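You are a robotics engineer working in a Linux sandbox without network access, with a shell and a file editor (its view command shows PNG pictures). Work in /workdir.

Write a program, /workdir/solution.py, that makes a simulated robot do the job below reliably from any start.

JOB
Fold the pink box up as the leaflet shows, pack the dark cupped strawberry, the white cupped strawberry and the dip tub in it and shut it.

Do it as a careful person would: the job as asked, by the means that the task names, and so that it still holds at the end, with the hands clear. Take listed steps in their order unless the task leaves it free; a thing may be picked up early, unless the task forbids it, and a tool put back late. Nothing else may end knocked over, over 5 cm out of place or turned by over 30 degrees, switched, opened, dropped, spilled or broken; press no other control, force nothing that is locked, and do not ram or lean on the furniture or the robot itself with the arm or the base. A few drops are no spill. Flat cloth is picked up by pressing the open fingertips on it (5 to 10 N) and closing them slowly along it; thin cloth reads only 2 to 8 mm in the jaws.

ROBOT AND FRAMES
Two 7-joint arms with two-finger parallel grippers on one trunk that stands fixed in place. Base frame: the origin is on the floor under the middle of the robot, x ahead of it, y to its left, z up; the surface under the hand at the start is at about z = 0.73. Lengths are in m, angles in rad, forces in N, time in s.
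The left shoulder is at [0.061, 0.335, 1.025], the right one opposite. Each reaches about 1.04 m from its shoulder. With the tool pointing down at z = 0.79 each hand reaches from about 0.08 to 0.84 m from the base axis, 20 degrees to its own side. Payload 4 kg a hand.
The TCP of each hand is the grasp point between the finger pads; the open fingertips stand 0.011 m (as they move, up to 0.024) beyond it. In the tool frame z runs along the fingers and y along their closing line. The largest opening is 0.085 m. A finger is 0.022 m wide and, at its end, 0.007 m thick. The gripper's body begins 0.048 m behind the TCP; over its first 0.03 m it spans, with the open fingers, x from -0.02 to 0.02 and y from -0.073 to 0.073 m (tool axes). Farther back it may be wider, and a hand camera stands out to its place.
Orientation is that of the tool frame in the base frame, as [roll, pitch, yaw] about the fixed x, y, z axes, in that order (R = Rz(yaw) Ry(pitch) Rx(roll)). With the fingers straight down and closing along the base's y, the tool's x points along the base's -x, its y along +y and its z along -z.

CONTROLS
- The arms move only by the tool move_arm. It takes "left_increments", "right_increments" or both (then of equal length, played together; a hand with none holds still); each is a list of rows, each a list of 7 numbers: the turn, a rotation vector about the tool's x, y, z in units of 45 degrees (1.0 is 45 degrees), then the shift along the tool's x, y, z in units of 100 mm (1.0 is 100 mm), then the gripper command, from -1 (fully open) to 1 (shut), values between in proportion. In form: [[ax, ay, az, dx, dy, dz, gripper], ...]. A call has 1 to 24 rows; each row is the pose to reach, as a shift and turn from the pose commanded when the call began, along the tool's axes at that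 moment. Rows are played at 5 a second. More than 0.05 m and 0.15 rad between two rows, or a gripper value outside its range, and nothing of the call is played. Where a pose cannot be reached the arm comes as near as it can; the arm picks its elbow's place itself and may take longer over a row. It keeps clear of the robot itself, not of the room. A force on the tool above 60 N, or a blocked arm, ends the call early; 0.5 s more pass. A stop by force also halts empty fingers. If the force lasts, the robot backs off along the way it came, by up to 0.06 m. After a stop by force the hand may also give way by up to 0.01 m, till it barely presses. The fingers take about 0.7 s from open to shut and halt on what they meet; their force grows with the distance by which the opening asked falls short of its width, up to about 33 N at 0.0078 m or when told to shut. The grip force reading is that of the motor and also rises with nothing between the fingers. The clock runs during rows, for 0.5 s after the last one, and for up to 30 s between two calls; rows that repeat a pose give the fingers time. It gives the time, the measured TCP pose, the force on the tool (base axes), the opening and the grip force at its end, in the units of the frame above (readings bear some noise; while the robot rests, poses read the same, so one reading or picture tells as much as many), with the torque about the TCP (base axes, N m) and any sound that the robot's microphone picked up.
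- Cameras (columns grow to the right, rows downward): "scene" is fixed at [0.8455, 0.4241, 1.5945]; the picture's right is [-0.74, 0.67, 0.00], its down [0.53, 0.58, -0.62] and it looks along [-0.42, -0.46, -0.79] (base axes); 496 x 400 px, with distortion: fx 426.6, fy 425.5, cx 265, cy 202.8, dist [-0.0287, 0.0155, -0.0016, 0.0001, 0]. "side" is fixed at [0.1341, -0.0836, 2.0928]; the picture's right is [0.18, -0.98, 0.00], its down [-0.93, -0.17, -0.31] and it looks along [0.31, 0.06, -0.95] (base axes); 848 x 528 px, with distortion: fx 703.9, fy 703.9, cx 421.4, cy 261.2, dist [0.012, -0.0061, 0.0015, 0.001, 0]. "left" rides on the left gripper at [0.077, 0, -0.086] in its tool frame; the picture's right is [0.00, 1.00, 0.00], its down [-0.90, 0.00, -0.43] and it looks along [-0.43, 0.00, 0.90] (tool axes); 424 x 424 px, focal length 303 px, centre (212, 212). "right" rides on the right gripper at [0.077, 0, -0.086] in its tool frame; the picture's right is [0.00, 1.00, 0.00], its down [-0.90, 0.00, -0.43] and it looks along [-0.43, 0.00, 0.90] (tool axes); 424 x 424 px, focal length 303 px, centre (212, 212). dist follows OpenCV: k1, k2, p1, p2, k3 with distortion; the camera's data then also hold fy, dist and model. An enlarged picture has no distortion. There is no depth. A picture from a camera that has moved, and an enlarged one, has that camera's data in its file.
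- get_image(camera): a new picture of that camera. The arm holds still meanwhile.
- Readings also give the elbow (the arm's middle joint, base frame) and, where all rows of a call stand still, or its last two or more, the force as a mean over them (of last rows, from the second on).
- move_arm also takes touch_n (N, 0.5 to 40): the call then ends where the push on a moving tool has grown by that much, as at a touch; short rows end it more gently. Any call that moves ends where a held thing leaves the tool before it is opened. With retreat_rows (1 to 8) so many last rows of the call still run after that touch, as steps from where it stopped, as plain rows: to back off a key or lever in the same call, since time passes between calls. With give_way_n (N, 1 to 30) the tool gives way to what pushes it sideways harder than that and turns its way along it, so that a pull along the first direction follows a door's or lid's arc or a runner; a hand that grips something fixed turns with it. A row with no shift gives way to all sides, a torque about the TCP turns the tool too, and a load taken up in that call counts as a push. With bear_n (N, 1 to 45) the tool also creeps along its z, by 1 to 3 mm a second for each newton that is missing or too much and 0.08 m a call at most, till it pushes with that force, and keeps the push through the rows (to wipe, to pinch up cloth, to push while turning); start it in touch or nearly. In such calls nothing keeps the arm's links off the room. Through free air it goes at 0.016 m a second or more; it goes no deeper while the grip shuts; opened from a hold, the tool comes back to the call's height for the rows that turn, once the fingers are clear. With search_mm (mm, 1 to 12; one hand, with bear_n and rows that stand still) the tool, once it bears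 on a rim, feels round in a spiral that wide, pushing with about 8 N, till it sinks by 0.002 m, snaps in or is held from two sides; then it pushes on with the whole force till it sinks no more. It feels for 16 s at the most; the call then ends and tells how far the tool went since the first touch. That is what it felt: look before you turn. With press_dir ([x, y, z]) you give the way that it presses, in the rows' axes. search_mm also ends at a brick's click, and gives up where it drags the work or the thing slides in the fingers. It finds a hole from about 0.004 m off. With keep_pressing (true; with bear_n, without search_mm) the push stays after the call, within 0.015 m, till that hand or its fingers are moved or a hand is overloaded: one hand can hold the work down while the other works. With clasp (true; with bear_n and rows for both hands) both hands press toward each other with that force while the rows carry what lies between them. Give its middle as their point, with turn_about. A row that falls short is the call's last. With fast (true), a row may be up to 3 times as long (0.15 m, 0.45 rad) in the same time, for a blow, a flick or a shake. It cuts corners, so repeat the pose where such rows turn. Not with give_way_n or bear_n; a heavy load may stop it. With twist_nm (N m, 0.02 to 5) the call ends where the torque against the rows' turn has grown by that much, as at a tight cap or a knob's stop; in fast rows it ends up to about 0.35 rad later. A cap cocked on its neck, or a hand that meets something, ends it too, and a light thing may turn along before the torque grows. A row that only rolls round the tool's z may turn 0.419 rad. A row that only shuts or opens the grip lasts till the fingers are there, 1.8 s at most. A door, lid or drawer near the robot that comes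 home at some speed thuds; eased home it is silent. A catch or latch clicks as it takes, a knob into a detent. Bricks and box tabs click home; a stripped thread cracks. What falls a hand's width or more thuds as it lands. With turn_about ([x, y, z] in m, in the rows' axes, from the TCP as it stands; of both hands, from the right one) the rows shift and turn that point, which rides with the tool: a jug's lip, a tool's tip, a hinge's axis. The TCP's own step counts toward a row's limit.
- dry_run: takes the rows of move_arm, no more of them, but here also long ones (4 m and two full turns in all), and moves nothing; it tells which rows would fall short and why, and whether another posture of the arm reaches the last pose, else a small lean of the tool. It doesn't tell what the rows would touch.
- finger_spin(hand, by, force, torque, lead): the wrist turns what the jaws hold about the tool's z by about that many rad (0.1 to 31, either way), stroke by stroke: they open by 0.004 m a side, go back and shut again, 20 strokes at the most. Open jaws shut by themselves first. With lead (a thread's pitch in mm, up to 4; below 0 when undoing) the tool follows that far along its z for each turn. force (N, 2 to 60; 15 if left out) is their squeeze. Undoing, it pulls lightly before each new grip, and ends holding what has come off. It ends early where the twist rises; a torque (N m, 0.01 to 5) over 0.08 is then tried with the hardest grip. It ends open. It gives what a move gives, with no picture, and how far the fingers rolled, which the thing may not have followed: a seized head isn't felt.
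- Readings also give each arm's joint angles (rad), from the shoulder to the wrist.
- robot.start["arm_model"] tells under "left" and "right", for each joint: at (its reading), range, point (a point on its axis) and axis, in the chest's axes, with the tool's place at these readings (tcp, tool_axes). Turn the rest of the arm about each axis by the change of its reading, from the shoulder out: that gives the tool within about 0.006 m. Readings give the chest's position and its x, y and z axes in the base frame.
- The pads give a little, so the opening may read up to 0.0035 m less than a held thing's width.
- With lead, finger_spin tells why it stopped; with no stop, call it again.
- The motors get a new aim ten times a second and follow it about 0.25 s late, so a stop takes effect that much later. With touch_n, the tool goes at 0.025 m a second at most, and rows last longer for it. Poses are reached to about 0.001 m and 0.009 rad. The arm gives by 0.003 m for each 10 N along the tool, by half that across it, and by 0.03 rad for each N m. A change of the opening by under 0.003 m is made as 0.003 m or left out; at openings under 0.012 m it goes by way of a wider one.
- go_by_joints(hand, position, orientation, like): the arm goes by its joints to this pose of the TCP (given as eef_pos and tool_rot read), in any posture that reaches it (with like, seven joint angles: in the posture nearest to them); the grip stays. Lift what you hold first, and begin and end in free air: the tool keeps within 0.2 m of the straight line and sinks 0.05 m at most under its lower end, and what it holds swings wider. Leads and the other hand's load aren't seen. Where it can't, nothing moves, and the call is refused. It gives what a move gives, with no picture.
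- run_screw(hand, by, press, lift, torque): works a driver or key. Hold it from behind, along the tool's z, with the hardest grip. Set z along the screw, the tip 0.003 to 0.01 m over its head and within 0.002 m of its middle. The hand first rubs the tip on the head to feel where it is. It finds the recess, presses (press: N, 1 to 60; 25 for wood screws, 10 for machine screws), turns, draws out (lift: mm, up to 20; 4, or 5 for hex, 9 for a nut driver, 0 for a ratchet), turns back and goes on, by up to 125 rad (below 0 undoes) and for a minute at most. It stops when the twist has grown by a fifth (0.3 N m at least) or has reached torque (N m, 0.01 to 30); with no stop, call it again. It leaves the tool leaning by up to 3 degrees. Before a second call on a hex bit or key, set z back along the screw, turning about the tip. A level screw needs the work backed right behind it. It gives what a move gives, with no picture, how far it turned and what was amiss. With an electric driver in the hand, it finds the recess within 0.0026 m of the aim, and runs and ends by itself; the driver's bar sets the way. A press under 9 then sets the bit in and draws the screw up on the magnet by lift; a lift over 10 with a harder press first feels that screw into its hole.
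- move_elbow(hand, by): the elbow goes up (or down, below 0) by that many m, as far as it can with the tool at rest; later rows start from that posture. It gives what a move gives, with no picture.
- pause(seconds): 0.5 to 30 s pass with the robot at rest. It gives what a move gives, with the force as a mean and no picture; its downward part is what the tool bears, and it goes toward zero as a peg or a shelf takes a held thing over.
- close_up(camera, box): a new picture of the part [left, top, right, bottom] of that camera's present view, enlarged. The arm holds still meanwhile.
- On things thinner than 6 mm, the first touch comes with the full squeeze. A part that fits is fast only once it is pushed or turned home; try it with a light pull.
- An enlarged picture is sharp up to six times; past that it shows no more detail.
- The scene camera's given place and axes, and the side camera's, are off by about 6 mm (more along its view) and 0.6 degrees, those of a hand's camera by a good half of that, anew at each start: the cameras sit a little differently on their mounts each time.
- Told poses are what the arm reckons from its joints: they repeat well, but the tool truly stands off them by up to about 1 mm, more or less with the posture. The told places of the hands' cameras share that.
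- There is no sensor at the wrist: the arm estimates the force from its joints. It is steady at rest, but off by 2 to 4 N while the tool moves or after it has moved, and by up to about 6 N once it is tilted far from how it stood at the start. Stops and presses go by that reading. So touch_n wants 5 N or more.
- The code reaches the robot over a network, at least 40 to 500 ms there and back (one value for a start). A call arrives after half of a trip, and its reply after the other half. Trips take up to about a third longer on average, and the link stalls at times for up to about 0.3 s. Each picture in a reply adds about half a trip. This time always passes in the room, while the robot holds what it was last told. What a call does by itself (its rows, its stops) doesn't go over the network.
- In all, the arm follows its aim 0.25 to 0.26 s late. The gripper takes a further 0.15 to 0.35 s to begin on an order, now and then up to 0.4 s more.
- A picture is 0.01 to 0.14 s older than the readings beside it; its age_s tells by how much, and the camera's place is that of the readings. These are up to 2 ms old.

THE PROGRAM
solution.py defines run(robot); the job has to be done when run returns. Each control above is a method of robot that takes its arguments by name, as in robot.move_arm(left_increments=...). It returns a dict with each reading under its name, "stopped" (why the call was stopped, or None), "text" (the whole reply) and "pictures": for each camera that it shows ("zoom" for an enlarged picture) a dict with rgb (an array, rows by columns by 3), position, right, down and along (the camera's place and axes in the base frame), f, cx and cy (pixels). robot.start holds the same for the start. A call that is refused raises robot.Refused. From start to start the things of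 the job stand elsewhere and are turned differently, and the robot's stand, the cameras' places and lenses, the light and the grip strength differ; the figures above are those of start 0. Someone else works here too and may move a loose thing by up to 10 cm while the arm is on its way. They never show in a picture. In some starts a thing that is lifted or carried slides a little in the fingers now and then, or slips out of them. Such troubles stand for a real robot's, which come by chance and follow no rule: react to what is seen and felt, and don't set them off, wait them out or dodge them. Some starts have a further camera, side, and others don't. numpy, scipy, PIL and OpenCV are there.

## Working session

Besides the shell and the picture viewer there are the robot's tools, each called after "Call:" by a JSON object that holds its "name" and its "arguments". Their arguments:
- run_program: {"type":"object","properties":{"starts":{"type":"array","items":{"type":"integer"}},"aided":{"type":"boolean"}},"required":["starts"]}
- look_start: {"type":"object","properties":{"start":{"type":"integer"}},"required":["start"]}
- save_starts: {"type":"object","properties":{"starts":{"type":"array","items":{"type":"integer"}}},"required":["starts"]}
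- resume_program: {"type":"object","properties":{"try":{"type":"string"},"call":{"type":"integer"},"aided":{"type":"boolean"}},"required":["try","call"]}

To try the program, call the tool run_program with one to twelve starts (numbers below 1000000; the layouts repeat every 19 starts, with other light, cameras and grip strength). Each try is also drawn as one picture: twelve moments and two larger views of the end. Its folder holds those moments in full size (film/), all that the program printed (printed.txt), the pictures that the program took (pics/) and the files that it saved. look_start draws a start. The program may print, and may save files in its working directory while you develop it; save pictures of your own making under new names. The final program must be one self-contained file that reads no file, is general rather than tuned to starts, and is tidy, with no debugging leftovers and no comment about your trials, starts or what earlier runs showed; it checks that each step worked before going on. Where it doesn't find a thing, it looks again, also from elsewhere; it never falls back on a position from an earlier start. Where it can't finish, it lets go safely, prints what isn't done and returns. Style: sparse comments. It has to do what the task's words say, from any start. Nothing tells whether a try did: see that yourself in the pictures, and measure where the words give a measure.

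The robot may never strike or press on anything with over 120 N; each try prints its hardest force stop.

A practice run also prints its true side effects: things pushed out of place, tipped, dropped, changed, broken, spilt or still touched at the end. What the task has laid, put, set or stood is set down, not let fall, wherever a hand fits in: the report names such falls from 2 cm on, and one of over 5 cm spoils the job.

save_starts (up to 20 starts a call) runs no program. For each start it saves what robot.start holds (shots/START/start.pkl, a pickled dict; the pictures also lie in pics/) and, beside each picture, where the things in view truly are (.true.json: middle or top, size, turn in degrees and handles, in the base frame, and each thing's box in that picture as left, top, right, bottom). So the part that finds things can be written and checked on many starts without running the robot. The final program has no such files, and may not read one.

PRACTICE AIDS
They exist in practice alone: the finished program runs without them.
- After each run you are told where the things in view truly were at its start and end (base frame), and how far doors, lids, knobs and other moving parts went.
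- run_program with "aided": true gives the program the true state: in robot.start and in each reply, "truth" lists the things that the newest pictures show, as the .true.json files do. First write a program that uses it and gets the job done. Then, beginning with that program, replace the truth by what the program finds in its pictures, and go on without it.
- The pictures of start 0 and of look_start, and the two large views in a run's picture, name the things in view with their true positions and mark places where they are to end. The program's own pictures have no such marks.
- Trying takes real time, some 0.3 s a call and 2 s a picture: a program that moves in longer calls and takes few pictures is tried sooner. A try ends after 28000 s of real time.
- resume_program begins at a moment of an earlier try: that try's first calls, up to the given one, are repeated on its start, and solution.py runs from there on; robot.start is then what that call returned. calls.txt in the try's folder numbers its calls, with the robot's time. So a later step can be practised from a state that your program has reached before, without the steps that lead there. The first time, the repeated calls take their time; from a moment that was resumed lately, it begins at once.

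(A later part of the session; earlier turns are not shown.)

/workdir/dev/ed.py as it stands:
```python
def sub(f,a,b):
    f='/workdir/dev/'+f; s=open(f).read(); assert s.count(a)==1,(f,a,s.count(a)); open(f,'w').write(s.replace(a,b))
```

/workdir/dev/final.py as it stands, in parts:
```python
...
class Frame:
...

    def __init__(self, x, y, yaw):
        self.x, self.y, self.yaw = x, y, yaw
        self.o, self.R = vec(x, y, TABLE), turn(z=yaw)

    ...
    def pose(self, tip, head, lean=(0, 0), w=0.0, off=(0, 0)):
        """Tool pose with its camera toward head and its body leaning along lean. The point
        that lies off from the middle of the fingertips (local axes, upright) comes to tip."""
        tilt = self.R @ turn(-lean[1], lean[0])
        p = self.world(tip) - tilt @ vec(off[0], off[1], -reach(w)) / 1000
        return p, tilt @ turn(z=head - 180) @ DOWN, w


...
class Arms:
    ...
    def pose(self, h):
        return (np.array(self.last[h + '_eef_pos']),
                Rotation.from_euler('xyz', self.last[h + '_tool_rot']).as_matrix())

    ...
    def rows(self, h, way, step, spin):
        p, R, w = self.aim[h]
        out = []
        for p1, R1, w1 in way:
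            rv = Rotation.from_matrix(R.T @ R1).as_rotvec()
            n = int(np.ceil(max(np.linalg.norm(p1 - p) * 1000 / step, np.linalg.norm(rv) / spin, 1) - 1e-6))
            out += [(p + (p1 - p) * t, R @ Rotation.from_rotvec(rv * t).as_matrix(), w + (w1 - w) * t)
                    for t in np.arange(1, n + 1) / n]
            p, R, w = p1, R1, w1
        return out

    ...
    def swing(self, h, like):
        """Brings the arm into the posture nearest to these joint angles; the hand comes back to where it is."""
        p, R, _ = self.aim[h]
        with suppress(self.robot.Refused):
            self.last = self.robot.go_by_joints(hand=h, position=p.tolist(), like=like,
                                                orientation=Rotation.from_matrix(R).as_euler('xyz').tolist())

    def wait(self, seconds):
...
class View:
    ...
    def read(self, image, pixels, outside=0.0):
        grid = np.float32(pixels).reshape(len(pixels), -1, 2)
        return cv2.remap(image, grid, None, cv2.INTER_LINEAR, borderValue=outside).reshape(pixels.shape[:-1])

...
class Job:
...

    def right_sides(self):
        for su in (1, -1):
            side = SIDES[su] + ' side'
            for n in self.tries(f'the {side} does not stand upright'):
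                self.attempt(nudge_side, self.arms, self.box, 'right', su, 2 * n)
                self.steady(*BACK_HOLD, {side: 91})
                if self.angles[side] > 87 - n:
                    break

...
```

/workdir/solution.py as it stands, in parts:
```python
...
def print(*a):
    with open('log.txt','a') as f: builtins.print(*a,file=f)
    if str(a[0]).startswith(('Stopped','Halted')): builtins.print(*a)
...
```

```bash
cd /workdir && python3 - <<'EOF'
import sys; sys.path.insert(0,'dev')
from ed import sub
t=open('dev/final.py').read().replace('right_sides','square_sides'); open('dev/final.py','w').write(t)
sub('final.py','''        p, R, _ = self.aim[h]
        with suppress(self.robot.Refused):
            self.last = self.robot.go_by_joints(hand=h, position=p.tolist(), like=like,
                                                orientation=Rotation.from_matrix(R).as_euler('xyz').tolist())
''','''        p, R, w = self.aim[h]
        with suppress(self.robot.Refused):
            self.last = self.robot.go_by_joints(hand=h, position=p.tolist(), like=like,
                                                orientation=Rotation.from_matrix(R).as_euler('xyz').tolist())
            if self.last['stopped']:
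                self.aim[h] = (*self.pose(h), w)
''')
import ast,builtins,symtable
src=open('dev/final.py').read(); tree=ast.parse(src)
top=symtable.symtable(src,'f','exec'); defined={s.get_name() for s in top.get_symbols() if s.is_assigned() or s.is_imported()}
used=set()
def walk(t):
    for s in t.get_symbols():
        if s.is_referenced() and (s.is_global() or t is top):
            used.add(s.get_name())
            if s.get_name() not in defined and not hasattr(builtins,s.get_name()): print('undefined',s.get_name(),t.get_name())
    for c in t.get_children(): walk(c)
walk(top); print('unused globals',defined-used)
for f in ast.walk(tree):
    if isinstance(f,ast.FunctionDef):
        st={n.id for n in ast.walk(f) if isinstance(n,ast.Name) and isinstance(n.ctx,ast.Store)}|{a.arg for a in f.args.args}
        ld={n.id for n in ast.walk(f) if isinstance(n,ast.Name) and isinstance(n.ctx,ast.Load)}
        if st-ld-{'_','self'}: print('unused',f.name,st-ld-{'_','self'})
attrs={n.attr for n in ast.walk(tree) if isinstance(n,ast.Attribute)}
for c in tree.body:
    if isinstance(c,ast.ClassDef): print(c.name,[m.name for m in c.body if isinstance(m,ast.FunctionDef) and m.name not in attrs and m.name!='__init__'])
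import random
random.seed(7); seen={}
while len(seen)<19:
    n=random.randrange(10000,999999); seen.setdefault(n%19,n)
print(list(seen.values()))
EOF
cp dev/final.py solution.py
```

```text
undefined lid top
undefined deep top
unused globals {'run'}
Halt []
Stuck []
Frame []
Arms []
View []
Job []
[349563, 168176, 424002, 692554, 60631, 871168, 571913, 108702, 393452, 621097, 542084, 49317, 100122, 464710, 448485, 877017, 621316, 623984, 75839]
```

Call:
{"name": "run_program", "arguments": {"starts": [349563,168176,424002,692554,60631,871168,571913,108702,393452,621097]}}

```text
start 349563: the program ran to its end; ended at 635 s after 287 calls; force stops 0; side effects: none; picture: runs/088_start349563/film.png
truly, at the start (base frame, m): pink box middle [0.477, 0.069, 0.731], turned -11.0 degrees; dark cupped strawberry middle [0.386, -0.203, 0.752], turned 148.0 degrees; pink box inside top [0.477, 0.07, 0.733], turned -11.0 degrees; white cupped strawberry middle [0.445, -0.24, 0.752], turned 148.0 degrees; dip tub middle [0.505, -0.277, 0.749], turned 58.0 degrees; pink box back wall middle [0.496, 0.168, 0.731], turned to -0.0 degrees (shut 90.0, open 0.0); order tray middle [0.445, -0.24, 0.735], turned 58.0 degrees; box leaflet middle [0.743, 0.082, 0.863], turned -97.0 degrees; pink box right back ear middle [0.61, 0.145, 0.731], turned to 0.0 degrees (shut 90.0, open 0.0); pink box right side middle [0.591, 0.046, 0.731], turned to 0.0 degrees (shut 90.0, open 0.0); pink box lid middle [0.515, 0.262, 0.731], turned to 0.0 degrees (shut 90.0, open 0.0); pink box right lid wing middle [0.619, 0.245, 0.731], turned to 0.0 degrees (shut 90.0, open 0.0); pink box left back ear middle [0.383, 0.19, 0.731], turned to 0.0 degrees (shut 90.0,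 open 0.0); pink box left side middle [0.363, 0.091, 0.731], turned to 0.0 degrees (shut 90.0, open 0.0); pink box front wall middle [0.457, -0.031, 0.731], turned to -0.0 degrees (shut 90.0, open 0.0); pink box left lid wing middle [0.412, 0.286, 0.731], turned to 0.0 degrees (shut 90.0, open 0.0)
truly, at the end (base frame, m): pink box middle [0.476, 0.065, 0.731], turned -11.0 degrees; dark cupped strawberry middle [0.527, 0.07, 0.751], turned -104.0 degrees; pink box inside top [0.477, 0.066, 0.733], turned -11.0 degrees; white cupped strawberry middle [0.429, 0.089, 0.751], turned -104.0 degrees; dip tub middle [0.474, 0.052, 0.748], turned 94.0 degrees; order tray middle [0.445, -0.24, 0.735], turned 58.0 degrees; pink box left back ear middle [0.428, 0.149, 0.755], turned to 90.0 degrees (shut 90.0, open 0.0); pink box back wall middle [0.491, 0.14, 0.756], turned to 90.5 degrees (shut 90.0, open 0.0); pink box right back ear middle [0.553, 0.124, 0.755], turned to 90.9 degrees (shut 90.0, open 0.0); pink box left lid wing middle [0.391, 0.083, 0.761], turned to 88.0 degrees (shut 90.0, open 0.0); pink box lid middle [0.477, 0.069, 0.78], turned to 90.3 degrees (shut 90.0, open 0.0); pink box left side middle [0.387, 0.082, 0.756], turned to 91.0 degrees (shut 90.0, open 0.0)
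truly, parts that move: pink box back wall turns from 90 (shut) to 0 (open) degrees: -0 at the start, -0 to 90.5 on the way, 90.5 at the end; pink box right back ear turns from 90 (shut) to 0 (open) degrees: 0 at the start, -76.6 to 159.7 on the way, 90.9 at the end; pink box right side turns from 90 (shut) to 0 (open) degrees: 0 at the start, 0 to 160.3 on the way, 91.1 at the end; pink box lid turns from 90 (shut) to 0 (open) degrees: 0 at the start, -0.3 to 90.3 on the way, 90.3 at the end; pink box right lid wing turns from 90 (shut) to 0 (open) degrees: 0 at the start, 0 to 110.5 on the way, 88.1 at the end; pink box left back ear turns from 90 (shut) to 0 (open) degrees: 0 at the start, -78.8 to 154.4 on the way, 90 at the end; pink box left side turns from 90 (shut) to 0 (open) degrees: 0 at the start, 0 to 161.1 on the way, 91 at the end; pink box front wall turns from 90 (shut) to 0 (open) degrees: -0 at the start, -0 to 90.6 on the way, 89.4 at the end

start 168176: the program ran to its end; ended at 747 s after 339 calls; force stops 0; side effects: none; picture: runs/088_start168176/film.png
truly, at the start (base frame, m): pink box middle [0.443, 0.076, 0.731], turned 23.0 degrees; dark cupped strawberry middle [0.548, -0.329, 0.752], turned -86.0 degrees; pink box inside top [0.442, 0.078, 0.733], turned 23.0 degrees; white cupped strawberry middle [0.544, -0.259, 0.752], turned -86.0 degrees; dip tub middle [0.539, -0.189, 0.749], turned -176.0 degrees; order tray middle [0.543, -0.259, 0.735], turned -176.0 degrees; pink box back wall middle [0.403, 0.169, 0.731], turned to -0.0 degrees (shut 90.0, open 0.0); pink box right side middle [0.55, 0.121, 0.731], turned to -0.0 degrees (shut 90.0, open 0.0); pink box front wall middle [0.482, -0.017, 0.731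], turned to -0.0 degrees (shut 90.0, open 0.0); pink box right back ear middle [0.51, 0.214, 0.731], turned to 0.0 degrees (shut 90.0, open 0.0); pink box left side middle [0.336, 0.031, 0.731], turned to -0.0 degrees (shut 90.0, open 0.0); pink box wall top middle [0.493, -0.043, 0.731], turned to -0.0 degrees (shut 90.0, open 0.0); pink box left back ear middle [0.297, 0.123, 0.731], turned to 0.0 degrees (shut 90.0, open 0.0); pink box right front ear middle [0.59, 0.027, 0.731], turned to -0.0 degrees (shut 90.0, open 0.0); pink box inner wall middle [0.504, -0.068, 0.731], turned to -0.0 degrees (shut 90.0, open 0.0); pink box lid middle [0.366, 0.258, 0.731], turned to -0.0 degrees (shut 90.0, open 0.0)
truly, at the end (base frame, m): pink box middle [0.477, 0.089, 0.731], turned 4.0 degrees; dark cupped strawberry middle [0.525, 0.109, 0.751], turned -89.0 degrees; pink box inside top [0.477, 0.091, 0.733], turned 4.0 degrees; white cupped strawberry middle [0.426, 0.101, 0.751], turned -91.0 degrees; dip tub middle [0.479, 0.079, 0.748], turned -134.0 degrees; order tray middle [0.543, -0.259, 0.735], turned -176.0 degrees; pink box back wall middle [0.471, 0.165, 0.756], turned to 90.5 degrees (shut 90.0, open 0.0); pink box left back ear middle [0.408, 0.157, 0.755], turned to 90.3 degrees (shut 90.0, open 0.0); pink box lid middle [0.476, 0.094, 0.78], turned to 90.1 degrees (shut 90.0, open 0.0); pink box left lid wing middle [0.389, 0.084, 0.761], turned to 88.1 degrees (shut 90.0, open 0.0); pink box left side middle [0.386, 0.082, 0.756], turned to 91.1 degrees (shut 90.0, open 0.0); pink box right lid wing middle [0.564, 0.098, 0.761], turned to 88.0 degrees (shut 90.0, open 0.0); pink box right side middle [0.568, 0.096, 0.756], turned to 90.8 degrees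 (shut 90.0, open 0.0)
truly, parts that move: pink box back wall turns from 90 (shut) to 0 (open) degrees: -0 at the start, -0 to 90.5 on the way, 90.5 at the end; pink box right side turns from 90 (shut) to 0 (open) degrees: -0 at the start, -0 to 160.3 on the way, 90.8 at the end; pink box front wall turns from 90 (shut) to 0 (open) degrees: -0 at the start, -0.1 to 90.5 on the way, 89.4 at the end; pink box right back ear turns from 90 (shut) to 0 (open) degrees: 0 at the start, -76.6 to 159.5 on the way, 90.4 at the end; pink box left side turns from 90 (shut) to 0 (open) degrees: -0 at the start, -0 to 160.8 on the way, 91.1 at the end; pink box wall top turns from 90 (shut) to 0 (open) degrees: -0 at the start, -0.5 to 97.3 on the way, 90 at the end; pink box left back ear turns from 90 (shut) to 0 (open) degrees: 0 at the start, -77.8 to 158.7 on the way, 90.3 at the end; pink box right front ear turns from 90 (shut) to 0 (open) degrees: -0 at the start, -76.7 to 158.6 on the way, 89.6 at the end

start 424002: the program ran to its end; ended at 670 s after 307 calls; force stops 0; side effects: none; picture: runs/088_start424002/film.png
truly, at the start (base frame, m): pink box middle [0.393, 0.123, 0.731], turned 22.0 degrees; dark cupped strawberry middle [0.404, -0.176, 0.752], turned 176.0 degrees; pink box inside top [0.392, 0.124, 0.733], turned 22.0 degrees; white cupped strawberry middle [0.473, -0.18, 0.752], turned 176.0 degrees; dip tub middle [0.543, -0.184, 0.749], turned 86.0 degrees; pink box right side middle [0.501, 0.166, 0.731], turned to -0.0 degrees (shut 90.0, open 0.0); order tray middle [0.474, -0.18, 0.735], turned 86.0 degrees; pink box right front ear middle [0.539, 0.071, 0.731], turned to -0.0 degrees (shut 90.0, open 0.0);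 pink box right back ear middle [0.463, 0.259, 0.731], turned to 0.0 degrees (shut 90.0, open 0.0); box leaflet middle [0.763, 0.146, 0.863], turned -86.0 degrees; pink box front wall middle [0.43, 0.029, 0.731], turned to -0.0 degrees (shut 90.0, open 0.0); pink box back wall middle [0.355, 0.217, 0.731], turned to -0.0 degrees (shut 90.0, open 0.0); pink box wall top middle [0.441, 0.003, 0.731], turned to -0.0 degrees (shut 90.0, open 0.0); pink box inner wall middle [0.451, -0.023, 0.731], turned to -0.0 degrees (shut 90.0, open 0.0); pink box right lid wing middle [0.417, 0.348, 0.731], turned to 0.0 degrees (shut 90.0, open 0.0); pink box lid middle [0.32, 0.306, 0.731], turned to -0.0 degrees (shut 90.0, open 0.0)
truly, at the end (base frame, m): pink box middle [0.469, 0.115, 0.731], turned 4.0 degrees; dark cupped strawberry middle [0.519, 0.133, 0.751], turned -89.0 degrees; pink box inside top [0.469, 0.116, 0.733], turned 4.0 degrees; white cupped strawberry middle [0.418, 0.126, 0.751], turned -89.0 degrees; dip tub middle [0.472, 0.104, 0.748], turned 128.0 degrees; pink box back wall middle [0.463, 0.191, 0.756], turned to 90.5 degrees (shut 90.0, open 0.0); pink box left back ear middle [0.4, 0.183, 0.755], turned to 90.3 degrees (shut 90.0, open 0.0); order tray middle [0.474, -0.18, 0.735], turned 86.0 degrees; pink box right back ear middle [0.527, 0.192, 0.756], turned to 90.0 degrees (shut 90.0, open 0.0); pink box lid middle [0.468, 0.119, 0.78], turned to 90.2 degrees (shut 90.0, open 0.0); pink box left lid wing middle [0.381, 0.11, 0.761], turned to 88.1 degrees (shut 90.0, open 0.0); pink box left side middle [0.378, 0.108, 0.756], turned to 91.2 degrees (shut 90.0, open 0.0); pink box right lid wing middle [0.556, 0.122, 0.761], turned to 88.0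 degrees (shut 90.0, open 0.0); pink box right side middle [0.56, 0.121, 0.756], turned to 90.6 degrees (shut 90.0, open 0.0)
truly, parts that move: pink box right side turns from 90 (shut) to 0 (open) degrees: -0 at the start, -0 to 159.8 on the way, 90.6 at the end; pink box right front ear turns from 90 (shut) to 0 (open) degrees: -0 at the start, -74.9 to 159.5 on the way, 89.6 at the end; pink box right back ear turns from 90 (shut) to 0 (open) degrees: 0 at the start, -74.8 to 158.5 on the way, 90 at the end; pink box front wall turns from 90 (shut) to 0 (open) degrees: -0 at the start, -0 to 90.6 on the way, 89.4 at the end; pink box back wall turns from 90 (shut) to 0 (open) degrees: -0 at the start, -0 to 90.5 on the way, 90.5 at the end; pink box wall top turns from 90 (shut) to 0 (open) degrees: -0 at the start, -0 to 98.3 on the way, 90.6 at the end; pink box inner wall turns from 90 (shut) to 0 (open) degrees: -0 at the start, -1.6 to 109.5 on the way, 88.6 at the end; pink box right lid wing turns from 90 (shut) to 0 (open) degrees: 0 at the start, 0 to 99.2 on the way, 88 at the end

start 692554: the program ran to its end; ended at 679 s after 305 calls; force stops 0; side effects: none; picture: runs/088_start692554/film.png
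truly, at the start (base frame, m): pink box middle [0.474, -0.022, 0.731], turned -13.0 degrees; dark cupped strawberry middle [0.505, -0.277, 0.752], turned 15.0 degrees; pink box inside top [0.474, -0.02, 0.733], turned -13.0 degrees; white cupped strawberry middle [0.438, -0.295, 0.752], turned 15.0 degrees; dip tub middle [0.37, -0.314, 0.749], turned -75.0 degrees; order tray middle [0.438, -0.295, 0.735], turned -75.0 degrees; pink box left side middle [0.361, 0.004, 0.731], turned to 0.0 degrees (shut 90.0, open 0.0); pink box left front ear middle [0.338, -0.096, 0.731], turned to -0.0 degrees (shut 90.0, open 0.0); pink box left back ear middle [0.383, 0.102, 0.731], turned to 0.0 degrees (shut 90.0, open 0.0); pink box front wall middle [0.452, -0.121, 0.731], turned to -0.0 degrees (shut 90.0, open 0.0); pink box wall top middle [0.445, -0.148, 0.731], turned to -0.0 degrees (shut 90.0, open 0.0); pink box back wall middle [0.496, 0.077, 0.731], turned to -0.0 degrees (shut 90.0, open 0.0); pink box inner wall middle [0.439, -0.175, 0.731], turned to 0.0 degrees (shut 90.0, open 0.0); pink box right side middle [0.587, -0.048, 0.731], turned to 0.0 degrees (shut 90.0, open 0.0); pink box left lid wing middle [0.415, 0.197, 0.731], turned to 0.0 degrees (shut 90.0, open 0.0); pink box right front ear middle [0.564, -0.148, 0.731], turned to -0.0 degrees (shut 90.0, open 0.0)
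truly, at the end (base frame, m): pink box middle [0.452, -0.025, 0.731], turned -9.0 degrees; dark cupped strawberry middle [0.505, -0.018, 0.751], turned 80.0 degrees; pink box inside top [0.452, -0.023, 0.733], turned -9.0 degrees; white cupped strawberry middle [0.405, -0.002, 0.751], turned 77.0 degrees; dip tub middle [0.452, -0.036, 0.748], turned -33.0 degrees; order tray middle [0.438, -0.295, 0.735], turned -75.0 degrees; pink box wall top middle [0.44, -0.098, 0.78], turned to 93.7 degrees (shut 90.0, open 0.0); pink box front wall middle [0.44, -0.101, 0.756], turned to 89.4 degrees (shut 90.0, open 0.0); pink box right front ear middle [0.501, -0.107, 0.755], turned to 89.6 degrees (shut 90.0, open 0.0); pink box inner wall middle [0.441, -0.094, 0.756], turned to 85.5 degrees (shut 90.0, open 0.0); pink box lid flap middle [0.441, -0.091, 0.757], turned to 89.4 degrees (shut 90.0, open 0.0); pink box left front ear middle [0.379, -0.088, 0.755], turned to 89.6 degrees (shut 90.0, open 0.0); pink box lid middle [0.453, -0.021, 0.779], turned to 90.9 degrees (shut 90.0, open 0.0)
truly, parts that move: pink box left side turns from 90 (shut) to 0 (open) degrees: 0 at the start, 0 to 161 on the way, 91 at the end; pink box left front ear turns from 90 (shut) to 0 (open) degrees: -0 at the start, -78.2 to 159 on the way, 89.6 at the end; pink box left back ear turns from 90 (shut) to 0 (open) degrees: 0 at the start, -78.2 to 160.4 on the way, 91.2 at the end; pink box front wall turns from 90 (shut) to 0 (open) degrees: -0 at the start, -0 to 90.6 on the way, 89.4 at the end; pink box wall top turns from 90 (shut) to 0 (open) degrees: -0 at the start, -0 to 97.6 on the way, 93.7 at the end; pink box back wall turns from 90 (shut) to 0 (open) degrees: -0 at the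 start, -0 to 90.5 on the way, 90.5 at the end; pink box inner wall turns from 90 (shut) to 0 (open) degrees: 0 at the start, -0.3 to 108.4 on the way, 85.5 at the end; pink box right side turns from 90 (shut) to 0 (open) degrees: 0 at the start, 0 to 160.1 on the way, 91.1 at the end

start 60631: the program ran to its end; ended at 685 s after 301 calls; force stops 0; side effects: none; picture: runs/088_start60631/film.png
truly, at the start (base frame, m): pink box middle [0.351, 0.08, 0.731], turned 2.0 degrees; dark cupped strawberry middle [0.318, -0.324, 0.752], turned -175.0 degrees; pink box inside top [0.351, 0.082, 0.733], turned 2.0 degrees; white cupped strawberry middle [0.387, -0.318, 0.752], turned -175.0 degrees; dip tub middle [0.457, -0.312, 0.749], turned 95.0 degrees; pink box front wall middle [0.355, -0.021, 0.731], turned to -0.0 degrees (shut 90.0, open 0.0); order tray middle [0.387, -0.318, 0.735], turned 95.0 degrees; pink box wall top middle [0.356, -0.049, 0.731], turned to -0.0 degrees (shut 90.0, open 0.0); pink box right front ear middle [0.471, -0.018, 0.731], turned to -0.0 degrees (shut 90.0, open 0.0); pink box inner wall middle [0.357, -0.077, 0.731], turned to -0.0 degrees (shut 90.0, open 0.0); pink box right side middle [0.467, 0.084, 0.731], turned to 0.0 degrees (shut 90.0, open 0.0); pink box left front ear middle [0.239, -0.027, 0.731], turned to -0.0 degrees (shut 90.0, open 0.0); pink box left side middle [0.235, 0.076, 0.731], turned to 0.0 degrees (shut 90.0, open 0.0); pink box back wall middle [0.348, 0.181, 0.731], turned to -0.0 degrees (shut 90.0, open 0.0); pink box right back ear middle [0.463, 0.185, 0.731], turned to 0.0 degrees (shut 90.0, open 0.0); pink box left back ear middle [0.232, 0.176, 0.731], turned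 to 0.0 degrees (shut 90.0, open 0.0)
truly, at the end (base frame, m): pink box middle [0.395, 0.03, 0.731], turned -9.0 degrees; dark cupped strawberry middle [0.447, 0.035, 0.751], turned -102.0 degrees; pink box inside top [0.395, 0.032, 0.733], turned -9.0 degrees; white cupped strawberry middle [0.348, 0.052, 0.751], turned -103.0 degrees; dip tub middle [0.394, 0.016, 0.748], turned 97.0 degrees; order tray middle [0.387, -0.318, 0.735], turned 95.0 degrees; pink box back wall middle [0.407, 0.106, 0.756], turned to 90.5 degrees (shut 90.0, open 0.0); pink box left back ear middle [0.344, 0.112, 0.755], turned to 90.5 degrees (shut 90.0, open 0.0); pink box wall top middle [0.383, -0.042, 0.781], turned to 90.0 degrees (shut 90.0, open 0.0); pink box right back ear middle [0.47, 0.092, 0.756], turned to 90.3 degrees (shut 90.0, open 0.0); pink box right front ear middle [0.444, -0.052, 0.756], turned to 89.6 degrees (shut 90.0, open 0.0); pink box front wall middle [0.382, -0.046, 0.756], turned to 89.4 degrees (shut 90.0, open 0.0); pink box inner wall middle [0.384, -0.039, 0.756], turned to 89.2 degrees (shut 90.0, open 0.0); pink box lid flap middle [0.384, -0.035, 0.757], turned to 89.5 degrees (shut 90.0, open 0.0)
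truly, parts that move: pink box front wall turns from 90 (shut) to 0 (open) degrees: -0 at the start, -0 to 90.6 on the way, 89.4 at the end; pink box wall top turns from 90 (shut) to 0 (open) degrees: -0 at the start, -0 to 98.5 on the way, 90 at the end; pink box right front ear turns from 90 (shut) to 0 (open) degrees: -0 at the start, -76.5 to 157.8 on the way, 89.6 at the end; pink box inner wall turns from 90 (shut) to 0 (open) degrees: -0 at the start, -1.6 to 109.3 on the way, 89.2 at the end; pink box right side turns from 90 (shut) to 0 (open) degrees: 0 at the start, 0 to 160.3 on the way, 90.4 at the end; pink box left front ear turns from 90 (shut) to 0 (open) degrees: -0 at the start, -76.4 to 159.2 on the way, 89.6 at the end; pink box left side turns from 90 (shut) to 0 (open) degrees: 0 at the start, 0 to 160.3 on the way, 91.2 at the end; pink box back wall turns from 90 (shut) to 0 (open) degrees: -0 at the start, -0 to 90.5 on the way, 90.5 at the end

start 871168: the program ran to its end; ended at 712 s after 306 calls; force stops 0; side effects: none; picture: runs/088_start871168/film.png
truly, at the start (base frame, m): pink box middle [0.447, 0.103, 0.731], turned 0.0 degrees; dark cupped strawberry middle [0.536, -0.287, 0.752], turned -135.0 degrees; pink box inside top [0.447, 0.105, 0.733], turned 0.0 degrees; white cupped strawberry middle [0.585, -0.237, 0.752], turned -135.0 degrees; dip tub middle [0.634, -0.187, 0.749], turned 135.0 degrees; pink box right back ear middle [0.564, 0.203, 0.731], turned to 0.0 degrees (shut 90.0, open 0.0); pink box back wall middle [0.448, 0.204, 0.731], turned to -0.0 degrees (shut 90.0, open 0.0); pink box right side middle [0.564, 0.102, 0.731], turned to 0.0 degrees (shut 90.0, open 0.0); order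 tray middle [0.585, -0.237, 0.735], turned 135.0 degrees; pink box right lid wing middle [0.555, 0.302, 0.731], turned to 0.0 degrees (shut 90.0, open 0.0); pink box lid middle [0.449, 0.3, 0.731], turned to 0.0 degrees (shut 90.0, open 0.0); pink box left back ear middle [0.332, 0.204, 0.731], turned to 0.0 degrees (shut 90.0, open 0.0); pink box right front ear middle [0.563, 0.0, 0.731], turned to -0.0 degrees (shut 90.0, open 0.0); pink box front wall middle [0.447, 0.002, 0.731], turned to -0.0 degrees (shut 90.0, open 0.0); pink box left side middle [0.331, 0.104, 0.731], turned to 0.0 degrees (shut 90.0, open 0.0); pink box left lid wing middle [0.343, 0.304, 0.731], turned to 0.0 degrees (shut 90.0, open 0.0)
truly, at the end (base frame, m): pink box middle [0.444, 0.095, 0.731], turned -1.0 degrees; dark cupped strawberry middle [0.494, 0.109, 0.751], turned -93.0 degrees; pink box inside top [0.444, 0.097, 0.733], turned -1.0 degrees; white cupped strawberry middle [0.393, 0.111, 0.751], turned -96.0 degrees; dip tub middle [0.445, 0.085, 0.748], turned 175.0 degrees; pink box back wall middle [0.445, 0.172, 0.756], turned to 90.5 degrees (shut 90.0, open 0.0); pink box left back ear middle [0.382, 0.169, 0.755], turned to 91.4 degrees (shut 90.0, open 0.0); order tray middle [0.585, -0.237, 0.735], turned 135.0 degrees; pink box lid middle [0.444, 0.1, 0.779], turned to 90.5 degrees (shut 90.0, open 0.0); pink box left lid wing middle [0.356, 0.098, 0.76], turned to 88.1 degrees (shut 90.0, open 0.0); pink box left side middle [0.353, 0.097, 0.756], turned to 91.1 degrees (shut 90.0, open 0.0); pink box right lid wing middle [0.532, 0.096, 0.76], turned to 88.0 degrees (shut 90.0, open 0.0); pink box right side middle [0.535, 0.094, 0.756], turned to 90.6 degrees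 (shut 90.0, open 0.0)
truly, parts that move: pink box right back ear turns from 90 (shut) to 0 (open) degrees: 0 at the start, -76.6 to 158.9 on the way, 90.4 at the end; pink box back wall turns from 90 (shut) to 0 (open) degrees: -0 at the start, -0 to 90.5 on the way, 90.5 at the end; pink box right side turns from 90 (shut) to 0 (open) degrees: 0 at the start, 0 to 160.3 on the way, 90.6 at the end; pink box right lid wing turns from 90 (shut) to 0 (open) degrees: 0 at the start, 0 to 100.4 on the way, 88 at the end; pink box lid turns from 90 (shut) to 0 (open) degrees: 0 at the start, -0.3 to 90.5 on the way, 90.5 at the end; pink box left back ear turns from 90 (shut) to 0 (open) degrees: 0 at the start, -75.7 to 159.7 on the way, 91.4 at the end; pink box right front ear turns from 90 (shut) to 0 (open) degrees: -0 at the start, -76.7 to 159.8 on the way, 89.6 at the end; pink box front wall turns from 90 (shut) to 0 (open) degrees: -0 at the start, -0 to 90.6 on the way, 89.4 at the end

start 571913: the program ran to its end; ended at 542 s after 253 calls; force stops 0; side effects: none; picture: runs/088_start571913/film.png
truly, at the start (base frame, m): pink box middle [0.445, -0.084, 0.731], turned -12.0 degrees; dark cupped strawberry middle [0.453, -0.358, 0.752], turned -9.0 degrees; pink box inside top [0.445, -0.082, 0.733], turned -12.0 degrees; white cupped strawberry middle [0.384, -0.347, 0.752], turned -9.0 degrees; dip tub middle [0.315, -0.336, 0.749], turned -99.0 degrees; pink box left back ear middle [0.353, 0.039, 0.731], turned to 0.0 degrees (shut 90.0, open 0.0); pink box left side middle [0.332, -0.059, 0.731], turned to 0.0 degrees (shut 90.0, open 0.0); pink box back wall middle [0.467, 0.015, 0.731], turned to -0.0 degrees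 (shut 90.0, open 0.0); pink box left lid wing middle [0.385, 0.135, 0.731], turned to 0.0 degrees (shut 90.0, open 0.0); order tray middle [0.384, -0.347, 0.735], turned -99.0 degrees; pink box lid middle [0.487, 0.109, 0.731], turned to 0.0 degrees (shut 90.0, open 0.0); pink box left front ear middle [0.31, -0.159, 0.731], turned to -0.0 degrees (shut 90.0, open 0.0); pink box front wall middle [0.423, -0.183, 0.731], turned to -0.0 degrees (shut 90.0, open 0.0); pink box inner wall middle [0.411, -0.237, 0.731], turned to 0.0 degrees (shut 90.0, open 0.0); pink box right back ear middle [0.58, -0.01, 0.731], turned to 0.0 degrees (shut 90.0, open 0.0); pink box wall top middle [0.417, -0.21, 0.731], turned to -0.0 degrees (shut 90.0, open 0.0)
truly, at the end (base frame, m): pink box middle [0.424, -0.074, 0.731], turned -8.0 degrees; dark cupped strawberry middle [0.453, -0.358, 0.752], turned -9.0 degrees; pink box inside top [0.424, -0.073, 0.733], turned -8.0 degrees; white cupped strawberry middle [0.384, -0.347, 0.752], turned -9.0 degrees; dip tub middle [0.315, -0.336, 0.749], turned -99.0 degrees; order tray middle [0.384, -0.347, 0.735], turned -99.0 degrees; pink box lid flap middle [0.458, 0.165, 0.835], turned to 82.7 degrees (shut 90.0, open 0.0); pink box wall top middle [0.414, -0.147, 0.78], turned to 92.6 degrees (shut 90.0, open 0.0); pink box front wall middle [0.413, -0.15, 0.756], turned to 89.4 degrees (shut 90.0, open 0.0); pink box right front ear middle [0.475, -0.156, 0.755], turned to 89.6 degrees (shut 90.0, open 0.0); pink box inner wall middle [0.414, -0.143, 0.756], turned to 86.6 degrees (shut 90.0, open 0.0); pink box left front ear middle [0.353, -0.138, 0.755], turned to 89.6 degrees (shut 90.0, open 0.0); pink box left lid wing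 middle [0.351, 0.12, 0.796], turned to 47.2 degrees (shut 90.0, open 0.0); pink box lid middle [0.45, 0.11, 0.782], turned to 7.7 degrees (shut 90.0, open 0.0); pink box right side middle [0.514, -0.087, 0.756], turned to 91.4 degrees (shut 90.0, open 0.0); pink box right lid wing middle [0.548, 0.092, 0.796], turned to 47.6 degrees (shut 90.0, open 0.0)
truly, parts that move: pink box left back ear turns from 90 (shut) to 0 (open) degrees: 0 at the start, -77.1 to 158.8 on the way, 90.5 at the end; pink box left side turns from 90 (shut) to 0 (open) degrees: 0 at the start, 0 to 160.5 on the way, 91.4 at the end; pink box back wall turns from 90 (shut) to 0 (open) degrees: -0 at the start, -0 to 84.9 on the way, 20.4 at the end; pink box left lid wing turns from 90 (shut) to 0 (open) degrees: 0 at the start, -0.2 to 48.9 on the way, 47.2 at the end; pink box lid turns from 90 (shut) to 0 (open) degrees: 0 at the start, -0.4 to 25.8 on the way, 7.7 at the end; pink box left front ear turns from 90 (shut) to 0 (open) degrees: -0 at the start, -77.2 to 158.5 on the way, 89.6 at the end; pink box front wall turns from 90 (shut) to 0 (open) degrees: -0 at the start, -0 to 90.5 on the way, 89.4 at the end; pink box inner wall turns from 90 (shut) to 0 (open) degrees: 0 at the start, -1.6 to 108.6 on the way, 86.6 at the end
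Halted: out of reach, approached as far as the arm can: row 14 (row 14: the arm would meet the other arm; short by 0.006 m and 0.017 rad)
Halted: out of reach, approached as far as the arm can: row 20 (row 20: the arm would meet the other arm; short by 0.007 m and 0.035 rad)
Halted: out of reach, approached as far as the arm can: row 19 (row 19: the arm would meet the other arm; short by 0.004 m and 0.017 rad)
Halted: out of reach, approached as far as the arm can: row 20 (row 20: the arm would meet the other arm; short by 0.017 m and 0.07 rad)
Halted: out of reach, approached as far as the arm can: row 1 (row 1: the arm would meet the other arm; short by 0.03 m and 0.0 rad)
Halted: out of reach, approached as far as the arm can: row 1 (row 1: the arm would meet the other arm; short by 0.03 m and 0.0 rad)
Halted: out of reach, approached as far as the arm can: row 1 (row 1: the arm would meet the other arm; short by 0.03 m and 0.0 rad)
Halted: out of reach, approached as far as the arm can: row 1 (row 1: the arm would meet the other arm; short by 0.03 m and 0.0 rad)
Stopped: the flap does not stay folded. Not done: fold wings and flap, pack the box, shut the box.

start 108702: the program ran to its end; ended at 706 s after 321 calls; force stops 0; side effects: none; picture: runs/088_start108702/film.png
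truly, at the start (base frame, m): pink box middle [0.559, 0.075, 0.731], turned 25.0 degrees; dark cupped strawberry middle [0.537, -0.188, 0.752], turned 90.0 degrees; pink box inside top [0.558, 0.076, 0.733], turned 25.0 degrees; white cupped strawberry middle [0.537, -0.258, 0.752], turned 90.0 degrees; dip tub middle [0.538, -0.328, 0.749], turned 0.0 degrees; pink box back wall middle [0.516, 0.166, 0.731], turned to -0.0 degrees (shut 90.0, open 0.0); pink box lid middle [0.475, 0.253, 0.731], turned to -0.0 degrees (shut 90.0, open 0.0); pink box left back ear middle [0.411, 0.116, 0.731], turned to 0.0 degrees (shut 90.0, open 0.0); pink box right back ear middle [0.621, 0.215, 0.731], turned to 0.0 degrees (shut 90.0, open 0.0); pink box left side middle [0.454, 0.025, 0.731], turned to 0.0 degrees (shut 90.0, open 0.0); pink box right side middle [0.664, 0.124, 0.731], turned to 0.0 degrees (shut 90.0, open 0.0); pink box left lid wing middle [0.378, 0.211, 0.731], turned to 0.0 degrees (shut 90.0, open 0.0); pink box right lid wing middle [0.569, 0.301, 0.731], turned to 0.0 degrees (shut 90.0, open 0.0); pink box front wall middle [0.602, -0.017, 0.731], turned to -0.0 degrees (shut 90.0, open 0.0); pink box lid flap middle [0.436, 0.336, 0.731], turned to 0.0 degrees (shut 90.0, open 0.0); pink box wall top middle [0.614, -0.042, 0.731], turned to -0.0 degrees (shut 90.0, open 0.0)
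truly, at the end (base frame, m): pink box middle [0.559, 0.067, 0.731], turned 14.0 degrees; dark cupped strawberry middle [0.605, 0.094, 0.751], turned 102.0 degrees; pink box inside top [0.559, 0.069, 0.733], turned 14.0 degrees; white cupped strawberry middle [0.509, 0.07, 0.751], turned 103.0 degrees; dip tub middle [0.564, 0.056, 0.748], turned 68.0 degrees; order tray middle [0.538, -0.258, 0.735], turned 0.0 degrees; pink box left back ear middle [0.48, 0.123, 0.755], turned to 90.0 degrees (shut 90.0, open 0.0); pink box back wall middle [0.541, 0.142, 0.756], turned to 90.5 degrees (shut 90.0, open 0.0)
truly, parts that move: pink box back wall turns from 90 (shut) to 0 (open) degrees: -0 at the start, -0 to 90.5 on the way, 90.5 at the end; pink box lid turns from 90 (shut) to 0 (open) degrees: -0 at the start, -0.5 to 90.8 on the way, 90.8 at the end; pink box left back ear turns from 90 (shut) to 0 (open) degrees: 0 at the start, -76.9 to 158.6 on the way, 90 at the end; pink box right back ear turns from 90 (shut) to 0 (open) degrees: 0 at the start, -76.8 to 160 on the way, 90.4 at the end; pink box left side turns from 90 (shut) to 0 (open) degrees: 0 at the start, 0 to 160.4 on the way, 91.1 at the end; pink box right side turns from 90 (shut) to 0 (open) degrees: 0 at the start, 0 to 160.4 on the way, 91.1 at the end; pink box left lid wing turns from 90 (shut) to 0 (open) degrees: 0 at the start, 0 to 106.6 on the way, 88.1 at the end; pink box right lid wing turns from 90 (shut) to 0 (open) degrees: 0 at the start, -0.1 to 108.4 on the way, 88.1 at the end

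start 393452: the program ran to its end; ended at 661 s after 293 calls; force stops 0; side effects: none; picture: runs/088_start393452/film.png
truly, at the start (base frame, m): pink box middle [0.491, 0.044, 0.731], turned 12.0 degrees; dark cupped strawberry middle [0.613, -0.218, 0.752], turned 55.0 degrees; pink box inside top [0.491, 0.045, 0.733], turned 12.0 degrees; white cupped strawberry middle [0.573, -0.275, 0.752], turned 55.0 degrees; dip tub middle [0.533, -0.333, 0.749], turned -35.0 degrees; pink box right side middle [0.605, 0.068, 0.731], turned to 0.0 degrees (shut 90.0, open 0.0); order tray middle [0.573, -0.276, 0.735], turned -35.0 degrees; pink box back wall middle [0.47, 0.143, 0.731], turned to -0.0 degrees (shut 90.0, open 0.0); pink box right back ear middle [0.584, 0.166, 0.731], turned to 0.0 degrees (shut 90.0, open 0.0); pink box front wall middle [0.512, -0.055, 0.731], turned to -0.0 degrees (shut 90.0, open 0.0); pink box right front ear middle [0.626, -0.033, 0.731], turned to -0.0 degrees (shut 90.0, open 0.0); pink box wall top middle [0.518, -0.083, 0.731], turned to -0.0 degrees (shut 90.0, open 0.0); pink box left side middle [0.377, 0.02, 0.731], turned to -0.0 degrees (shut 90.0, open 0.0); pink box inner wall middle [0.523, -0.109, 0.731], turned to -0.0 degrees (shut 90.0, open 0.0); pink box left back ear middle [0.357, 0.118, 0.731], turned to 0.0 degrees (shut 90.0, open 0.0); pink box lid middle [0.45, 0.237, 0.731], turned to 0.0 degrees (shut 90.0, open 0.0)
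truly, at the end (base frame, m): pink box middle [0.509, 0.028, 0.731], turned 9.0 degrees; dark cupped strawberry middle [0.556, 0.051, 0.751], turned 99.0 degrees; pink box inside top [0.508, 0.03, 0.733], turned 9.0 degrees; white cupped strawberry middle [0.457, 0.036, 0.751], turned 96.0 degrees; order tray middle [0.573, -0.276, 0.735], turned -35.0 degrees; pink box back wall middle [0.497, 0.104, 0.756], turned to 90.5 degrees (shut 90.0, open 0.0); pink box left back ear middle [0.434, 0.09, 0.755], turned to 90.4 degrees (shut 90.0, open 0.0); pink box left front ear middle [0.459, -0.054, 0.755], turned to 89.6 degrees (shut 90.0, open 0.0); pink box wall top middle [0.52, -0.045, 0.781], turned to 88.4 degrees (shut 90.0, open 0.0); pink box right back ear middle [0.56, 0.11, 0.756], turned to 90.0 degrees (shut 90.0, open 0.0); pink box front wall middle [0.521, -0.048, 0.756], turned to 89.4 degrees (shut 90.0, open 0.0)
truly, parts that move: pink box right side turns from 90 (shut) to 0 (open) degrees: 0 at the start, 0 to 160.5 on the way, 89.9 at the end; pink box back wall turns from 90 (shut) to 0 (open) degrees: -0 at the start, -0 to 90.5 on the way, 90.5 at the end; pink box right back ear turns from 90 (shut) to 0 (open) degrees: 0 at the start, -77.1 to 158.8 on the way, 90 at the end; pink box front wall turns from 90 (shut) to 0 (open) degrees: -0 at the start, -0 to 90.5 on the way, 89.4 at the end; pink box right front ear turns from 90 (shut) to 0 (open) degrees: -0 at the start, -77.2 to 160.5 on the way, 89.6 at the end; pink box wall top turns from 90 (shut) to 0 (open) degrees: -0 at the start, -0 to 98.3 on the way, 88.4 at the end; pink box left side turns from 90 (shut) to 0 (open) degrees: -0 at the start, -0 to 160.8 on the way,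 91.3 at the end; pink box inner wall turns from 90 (shut) to 0 (open) degrees: -0 at the start, -0.3 to 109.4 on the way, 90.8 at the end

start 621097: the program ran to its end; ended at 711 s after 312 calls; force stops 0; side effects: none; picture: runs/088_start621097/film.png
truly, at the start (base frame, m): pink box middle [0.388, 0.104, 0.731], turned -5.0 degrees; dark cupped strawberry middle [0.398, -0.232, 0.752], turned 178.0 degrees; pink box inside top [0.388, 0.106, 0.733], turned -5.0 degrees; white cupped strawberry middle [0.468, -0.234, 0.752], turned 178.0 degrees; dip tub middle [0.538, -0.236, 0.749], turned 88.0 degrees; pink box right back ear middle [0.513, 0.194, 0.731], turned to 0.0 degrees (shut 90.0, open 0.0); pink box right side middle [0.504, 0.093, 0.731], turned to 0.0 degrees (shut 90.0, open 0.0); box leaflet middle [0.741, 0.174, 0.863], turned -95.0 degrees; pink box back wall middle [0.398, 0.205, 0.731], turned to -0.0 degrees (shut 90.0, open 0.0); pink box right lid wing middle [0.512, 0.294, 0.731], turned to 0.0 degrees (shut 90.0, open 0.0); pink box right front ear middle [0.494, -0.009, 0.731], turned to -0.0 degrees (shut 90.0, open 0.0); pink box lid middle [0.407, 0.3, 0.731], turned to 0.0 degrees (shut 90.0, open 0.0); pink box front wall middle [0.379, 0.003, 0.731], turned to -0.0 degrees (shut 90.0, open 0.0); order tray middle [0.468, -0.234, 0.735], turned 88.0 degrees; pink box wall top middle [0.376, -0.025, 0.731], turned to -0.0 degrees (shut 90.0, open 0.0); pink box left back ear middle [0.282, 0.215, 0.731], turned to 0.0 degrees (shut 90.0, open 0.0)
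truly, at the end (base frame, m): pink box middle [0.427, 0.064, 0.731], turned -7.0 degrees; dark cupped strawberry middle [0.477, 0.071, 0.751], turned -99.0 degrees; pink box inside top [0.427, 0.066, 0.733], turned -7.0 degrees; white cupped strawberry middle [0.377, 0.084, 0.751], turned -100.0 degrees; dip tub middle [0.423, 0.05, 0.748], turned 123.0 degrees; order tray middle [0.468, -0.234, 0.735], turned 88.0 degrees; pink box left back ear middle [0.374, 0.145, 0.755], turned to 91.3 degrees (shut 90.0, open 0.0); pink box back wall middle [0.437, 0.14, 0.756], turned to 90.5 degrees (shut 90.0, open 0.0); pink box right back ear middle [0.5, 0.129, 0.755], turned to 90.1 degrees (shut 90.0, open 0.0); pink box lid middle [0.428, 0.069, 0.779], turned to 91.0 degrees (shut 90.0, open 0.0); pink box left lid wing middle [0.341, 0.078, 0.76], turned to 88.0 degrees (shut 90.0, open 0.0); pink box left side middle [0.337, 0.076, 0.756], turned to 91.0 degrees (shut 90.0, open 0.0)
truly, parts that move: pink box right back ear turns from 90 (shut) to 0 (open) degrees: 0 at the start, -76.4 to 157.7 on the way, 90.1 at the end; pink box right side turns from 90 (shut) to 0 (open) degrees: 0 at the start, 0 to 160.3 on the way, 91.1 at the end; pink box back wall turns from 90 (shut) to 0 (open) degrees: -0 at the start, -0 to 90.5 on the way, 90.5 at the end; pink box right lid wing turns from 90 (shut) to 0 (open) degrees: 0 at the start, 0 to 100.1 on the way, 88 at the end; pink box right front ear turns from 90 (shut) to 0 (open) degrees: -0 at the start, -76.5 to 157.7 on the way, 89.6 at the end; pink box lid turns from 90 (shut) to 0 (open) degrees: 0 at the start, -0.3 to 91 on the way, 91 at the end; pink box front wall turns from 90 (shut) to 0 (open)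 degrees: -0 at the start, -0 to 90.6 on the way, 89.4 at the end; pink box wall top turns from 90 (shut) to 0 (open) degrees: -0 at the start, -0 to 98.3 on the way, 88.7 at the end
```

```bash
cd /workdir; ls runs/088_start571913 runs/088_start571913/film; sed -n '150,260p' runs/088_start571913/calls.txt | cut -c1-170
```

```text
runs/088_start571913:
calls.txt
film
film.png
pics
printed.txt
solution.py

runs/088_start571913/film:
00_0s.png
01_26s.png
02_53s.png
03_76s.png
04_105s.png
05_135s.png
06_185s.png
07_234s.png
08_295s.png
09_369s.png
10_457s.png
11_542s.png
150 322.6 s get_image
151 325.1 s move_arm
152 328.5 s move_arm
153 330.3 s move_arm
154 331.6 s move_arm
155 332.6 s move_arm
156 333.9 s move_arm
157 334.0 s get_image
158 337.6 s move_arm
159 340.1 s move_arm
160 341.6 s move_arm
161 346.1 s move_arm
162 350.8 s move_arm
163 352.5 s move_arm
164 356.4 s move_arm
165 357.9 s move_arm
166 359.6 s move_arm
167 365.0 s move_arm
168 368.3 s move_arm
169 369.5 s move_arm
170 370.6 s move_arm
171 374.0 s move_arm
172 374.0 s get_image
173 380.0 s move_arm
174 382.1 s move_arm
175 383.7 s move_arm
176 385.4 s move_arm
177 390.0 s move_arm
178 391.1 s move_arm
179 392.3 s move_arm
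180 395.7 s move_arm
181 395.7 s get_image
182 401.6 s move_arm
183 402.9 s move_arm
184 404.5 s move_arm
185 406.2 s move_arm
186 410.6 s move_arm
187 411.8 s move_arm
188 412.9 s move_arm
189 416.3 s move_arm
190 416.3 s get_image
191 422.2 s move_arm
192 423.6 s move_arm
193 425.1 s move_arm
194 426.9 s move_arm
195 431.5 s move_arm
196 432.6 s move_arm
197 433.9 s move_arm
198 437.3 s move_arm
199 437.3 s get_image
200 443.4 s move_arm
201 444.6 s move_arm
202 446.9 s move_arm
203 448.6 s move_arm
204 454.0 s move_arm
205 455.2 s move_arm
206 457.1 s move_arm
207 461.9 s move_arm
208 461.9 s get_image
209 467.9 s move_arm
210 469.1 s move_arm
211 471.4 s move_arm
212 473.4 s move_arm
213 478.7 s move_arm
214 479.9 s move_arm
215 482.0 s move_arm
216 485.3 s move_arm
217 485.4 s get_image
218 491.6 s move_arm
219 492.7 s move_arm
220 494.5 s move_arm
221 496.4 s move_arm
222 501.8 s move_arm
223 506.4 s pause
224 509.1 s move_arm
225 510.1 s move_arm
226 513.7 s move_arm
227 514.5 s move_arm
228 515.2 s move_arm
229 516.0 s move_arm
230 516.7 s move_arm
231 516.8 s get_image
232 518.4 s move_arm
233 519.1 s move_arm
234 519.9 s move_arm
235 520.6 s move_arm
236 520.7 s get_image
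237 522.1 s move_arm
238 522.8 s move_arm
239 523.6 s move_arm
240 524.3 s move_arm
241 524.4 s get_image
242 525.8 s move_arm
243 526.5 s move_arm
244 527.3 s move_arm
245 528.0 s move_arm
246 528.1 s get_image
247 531.2 s move_arm
248 532.0 s move_arm
249 533.1 s move_arm
250 534.3 s move_arm
251 535.4 s move_arm
252 538.7 s move_arm
253 541.9 s move_arm
```

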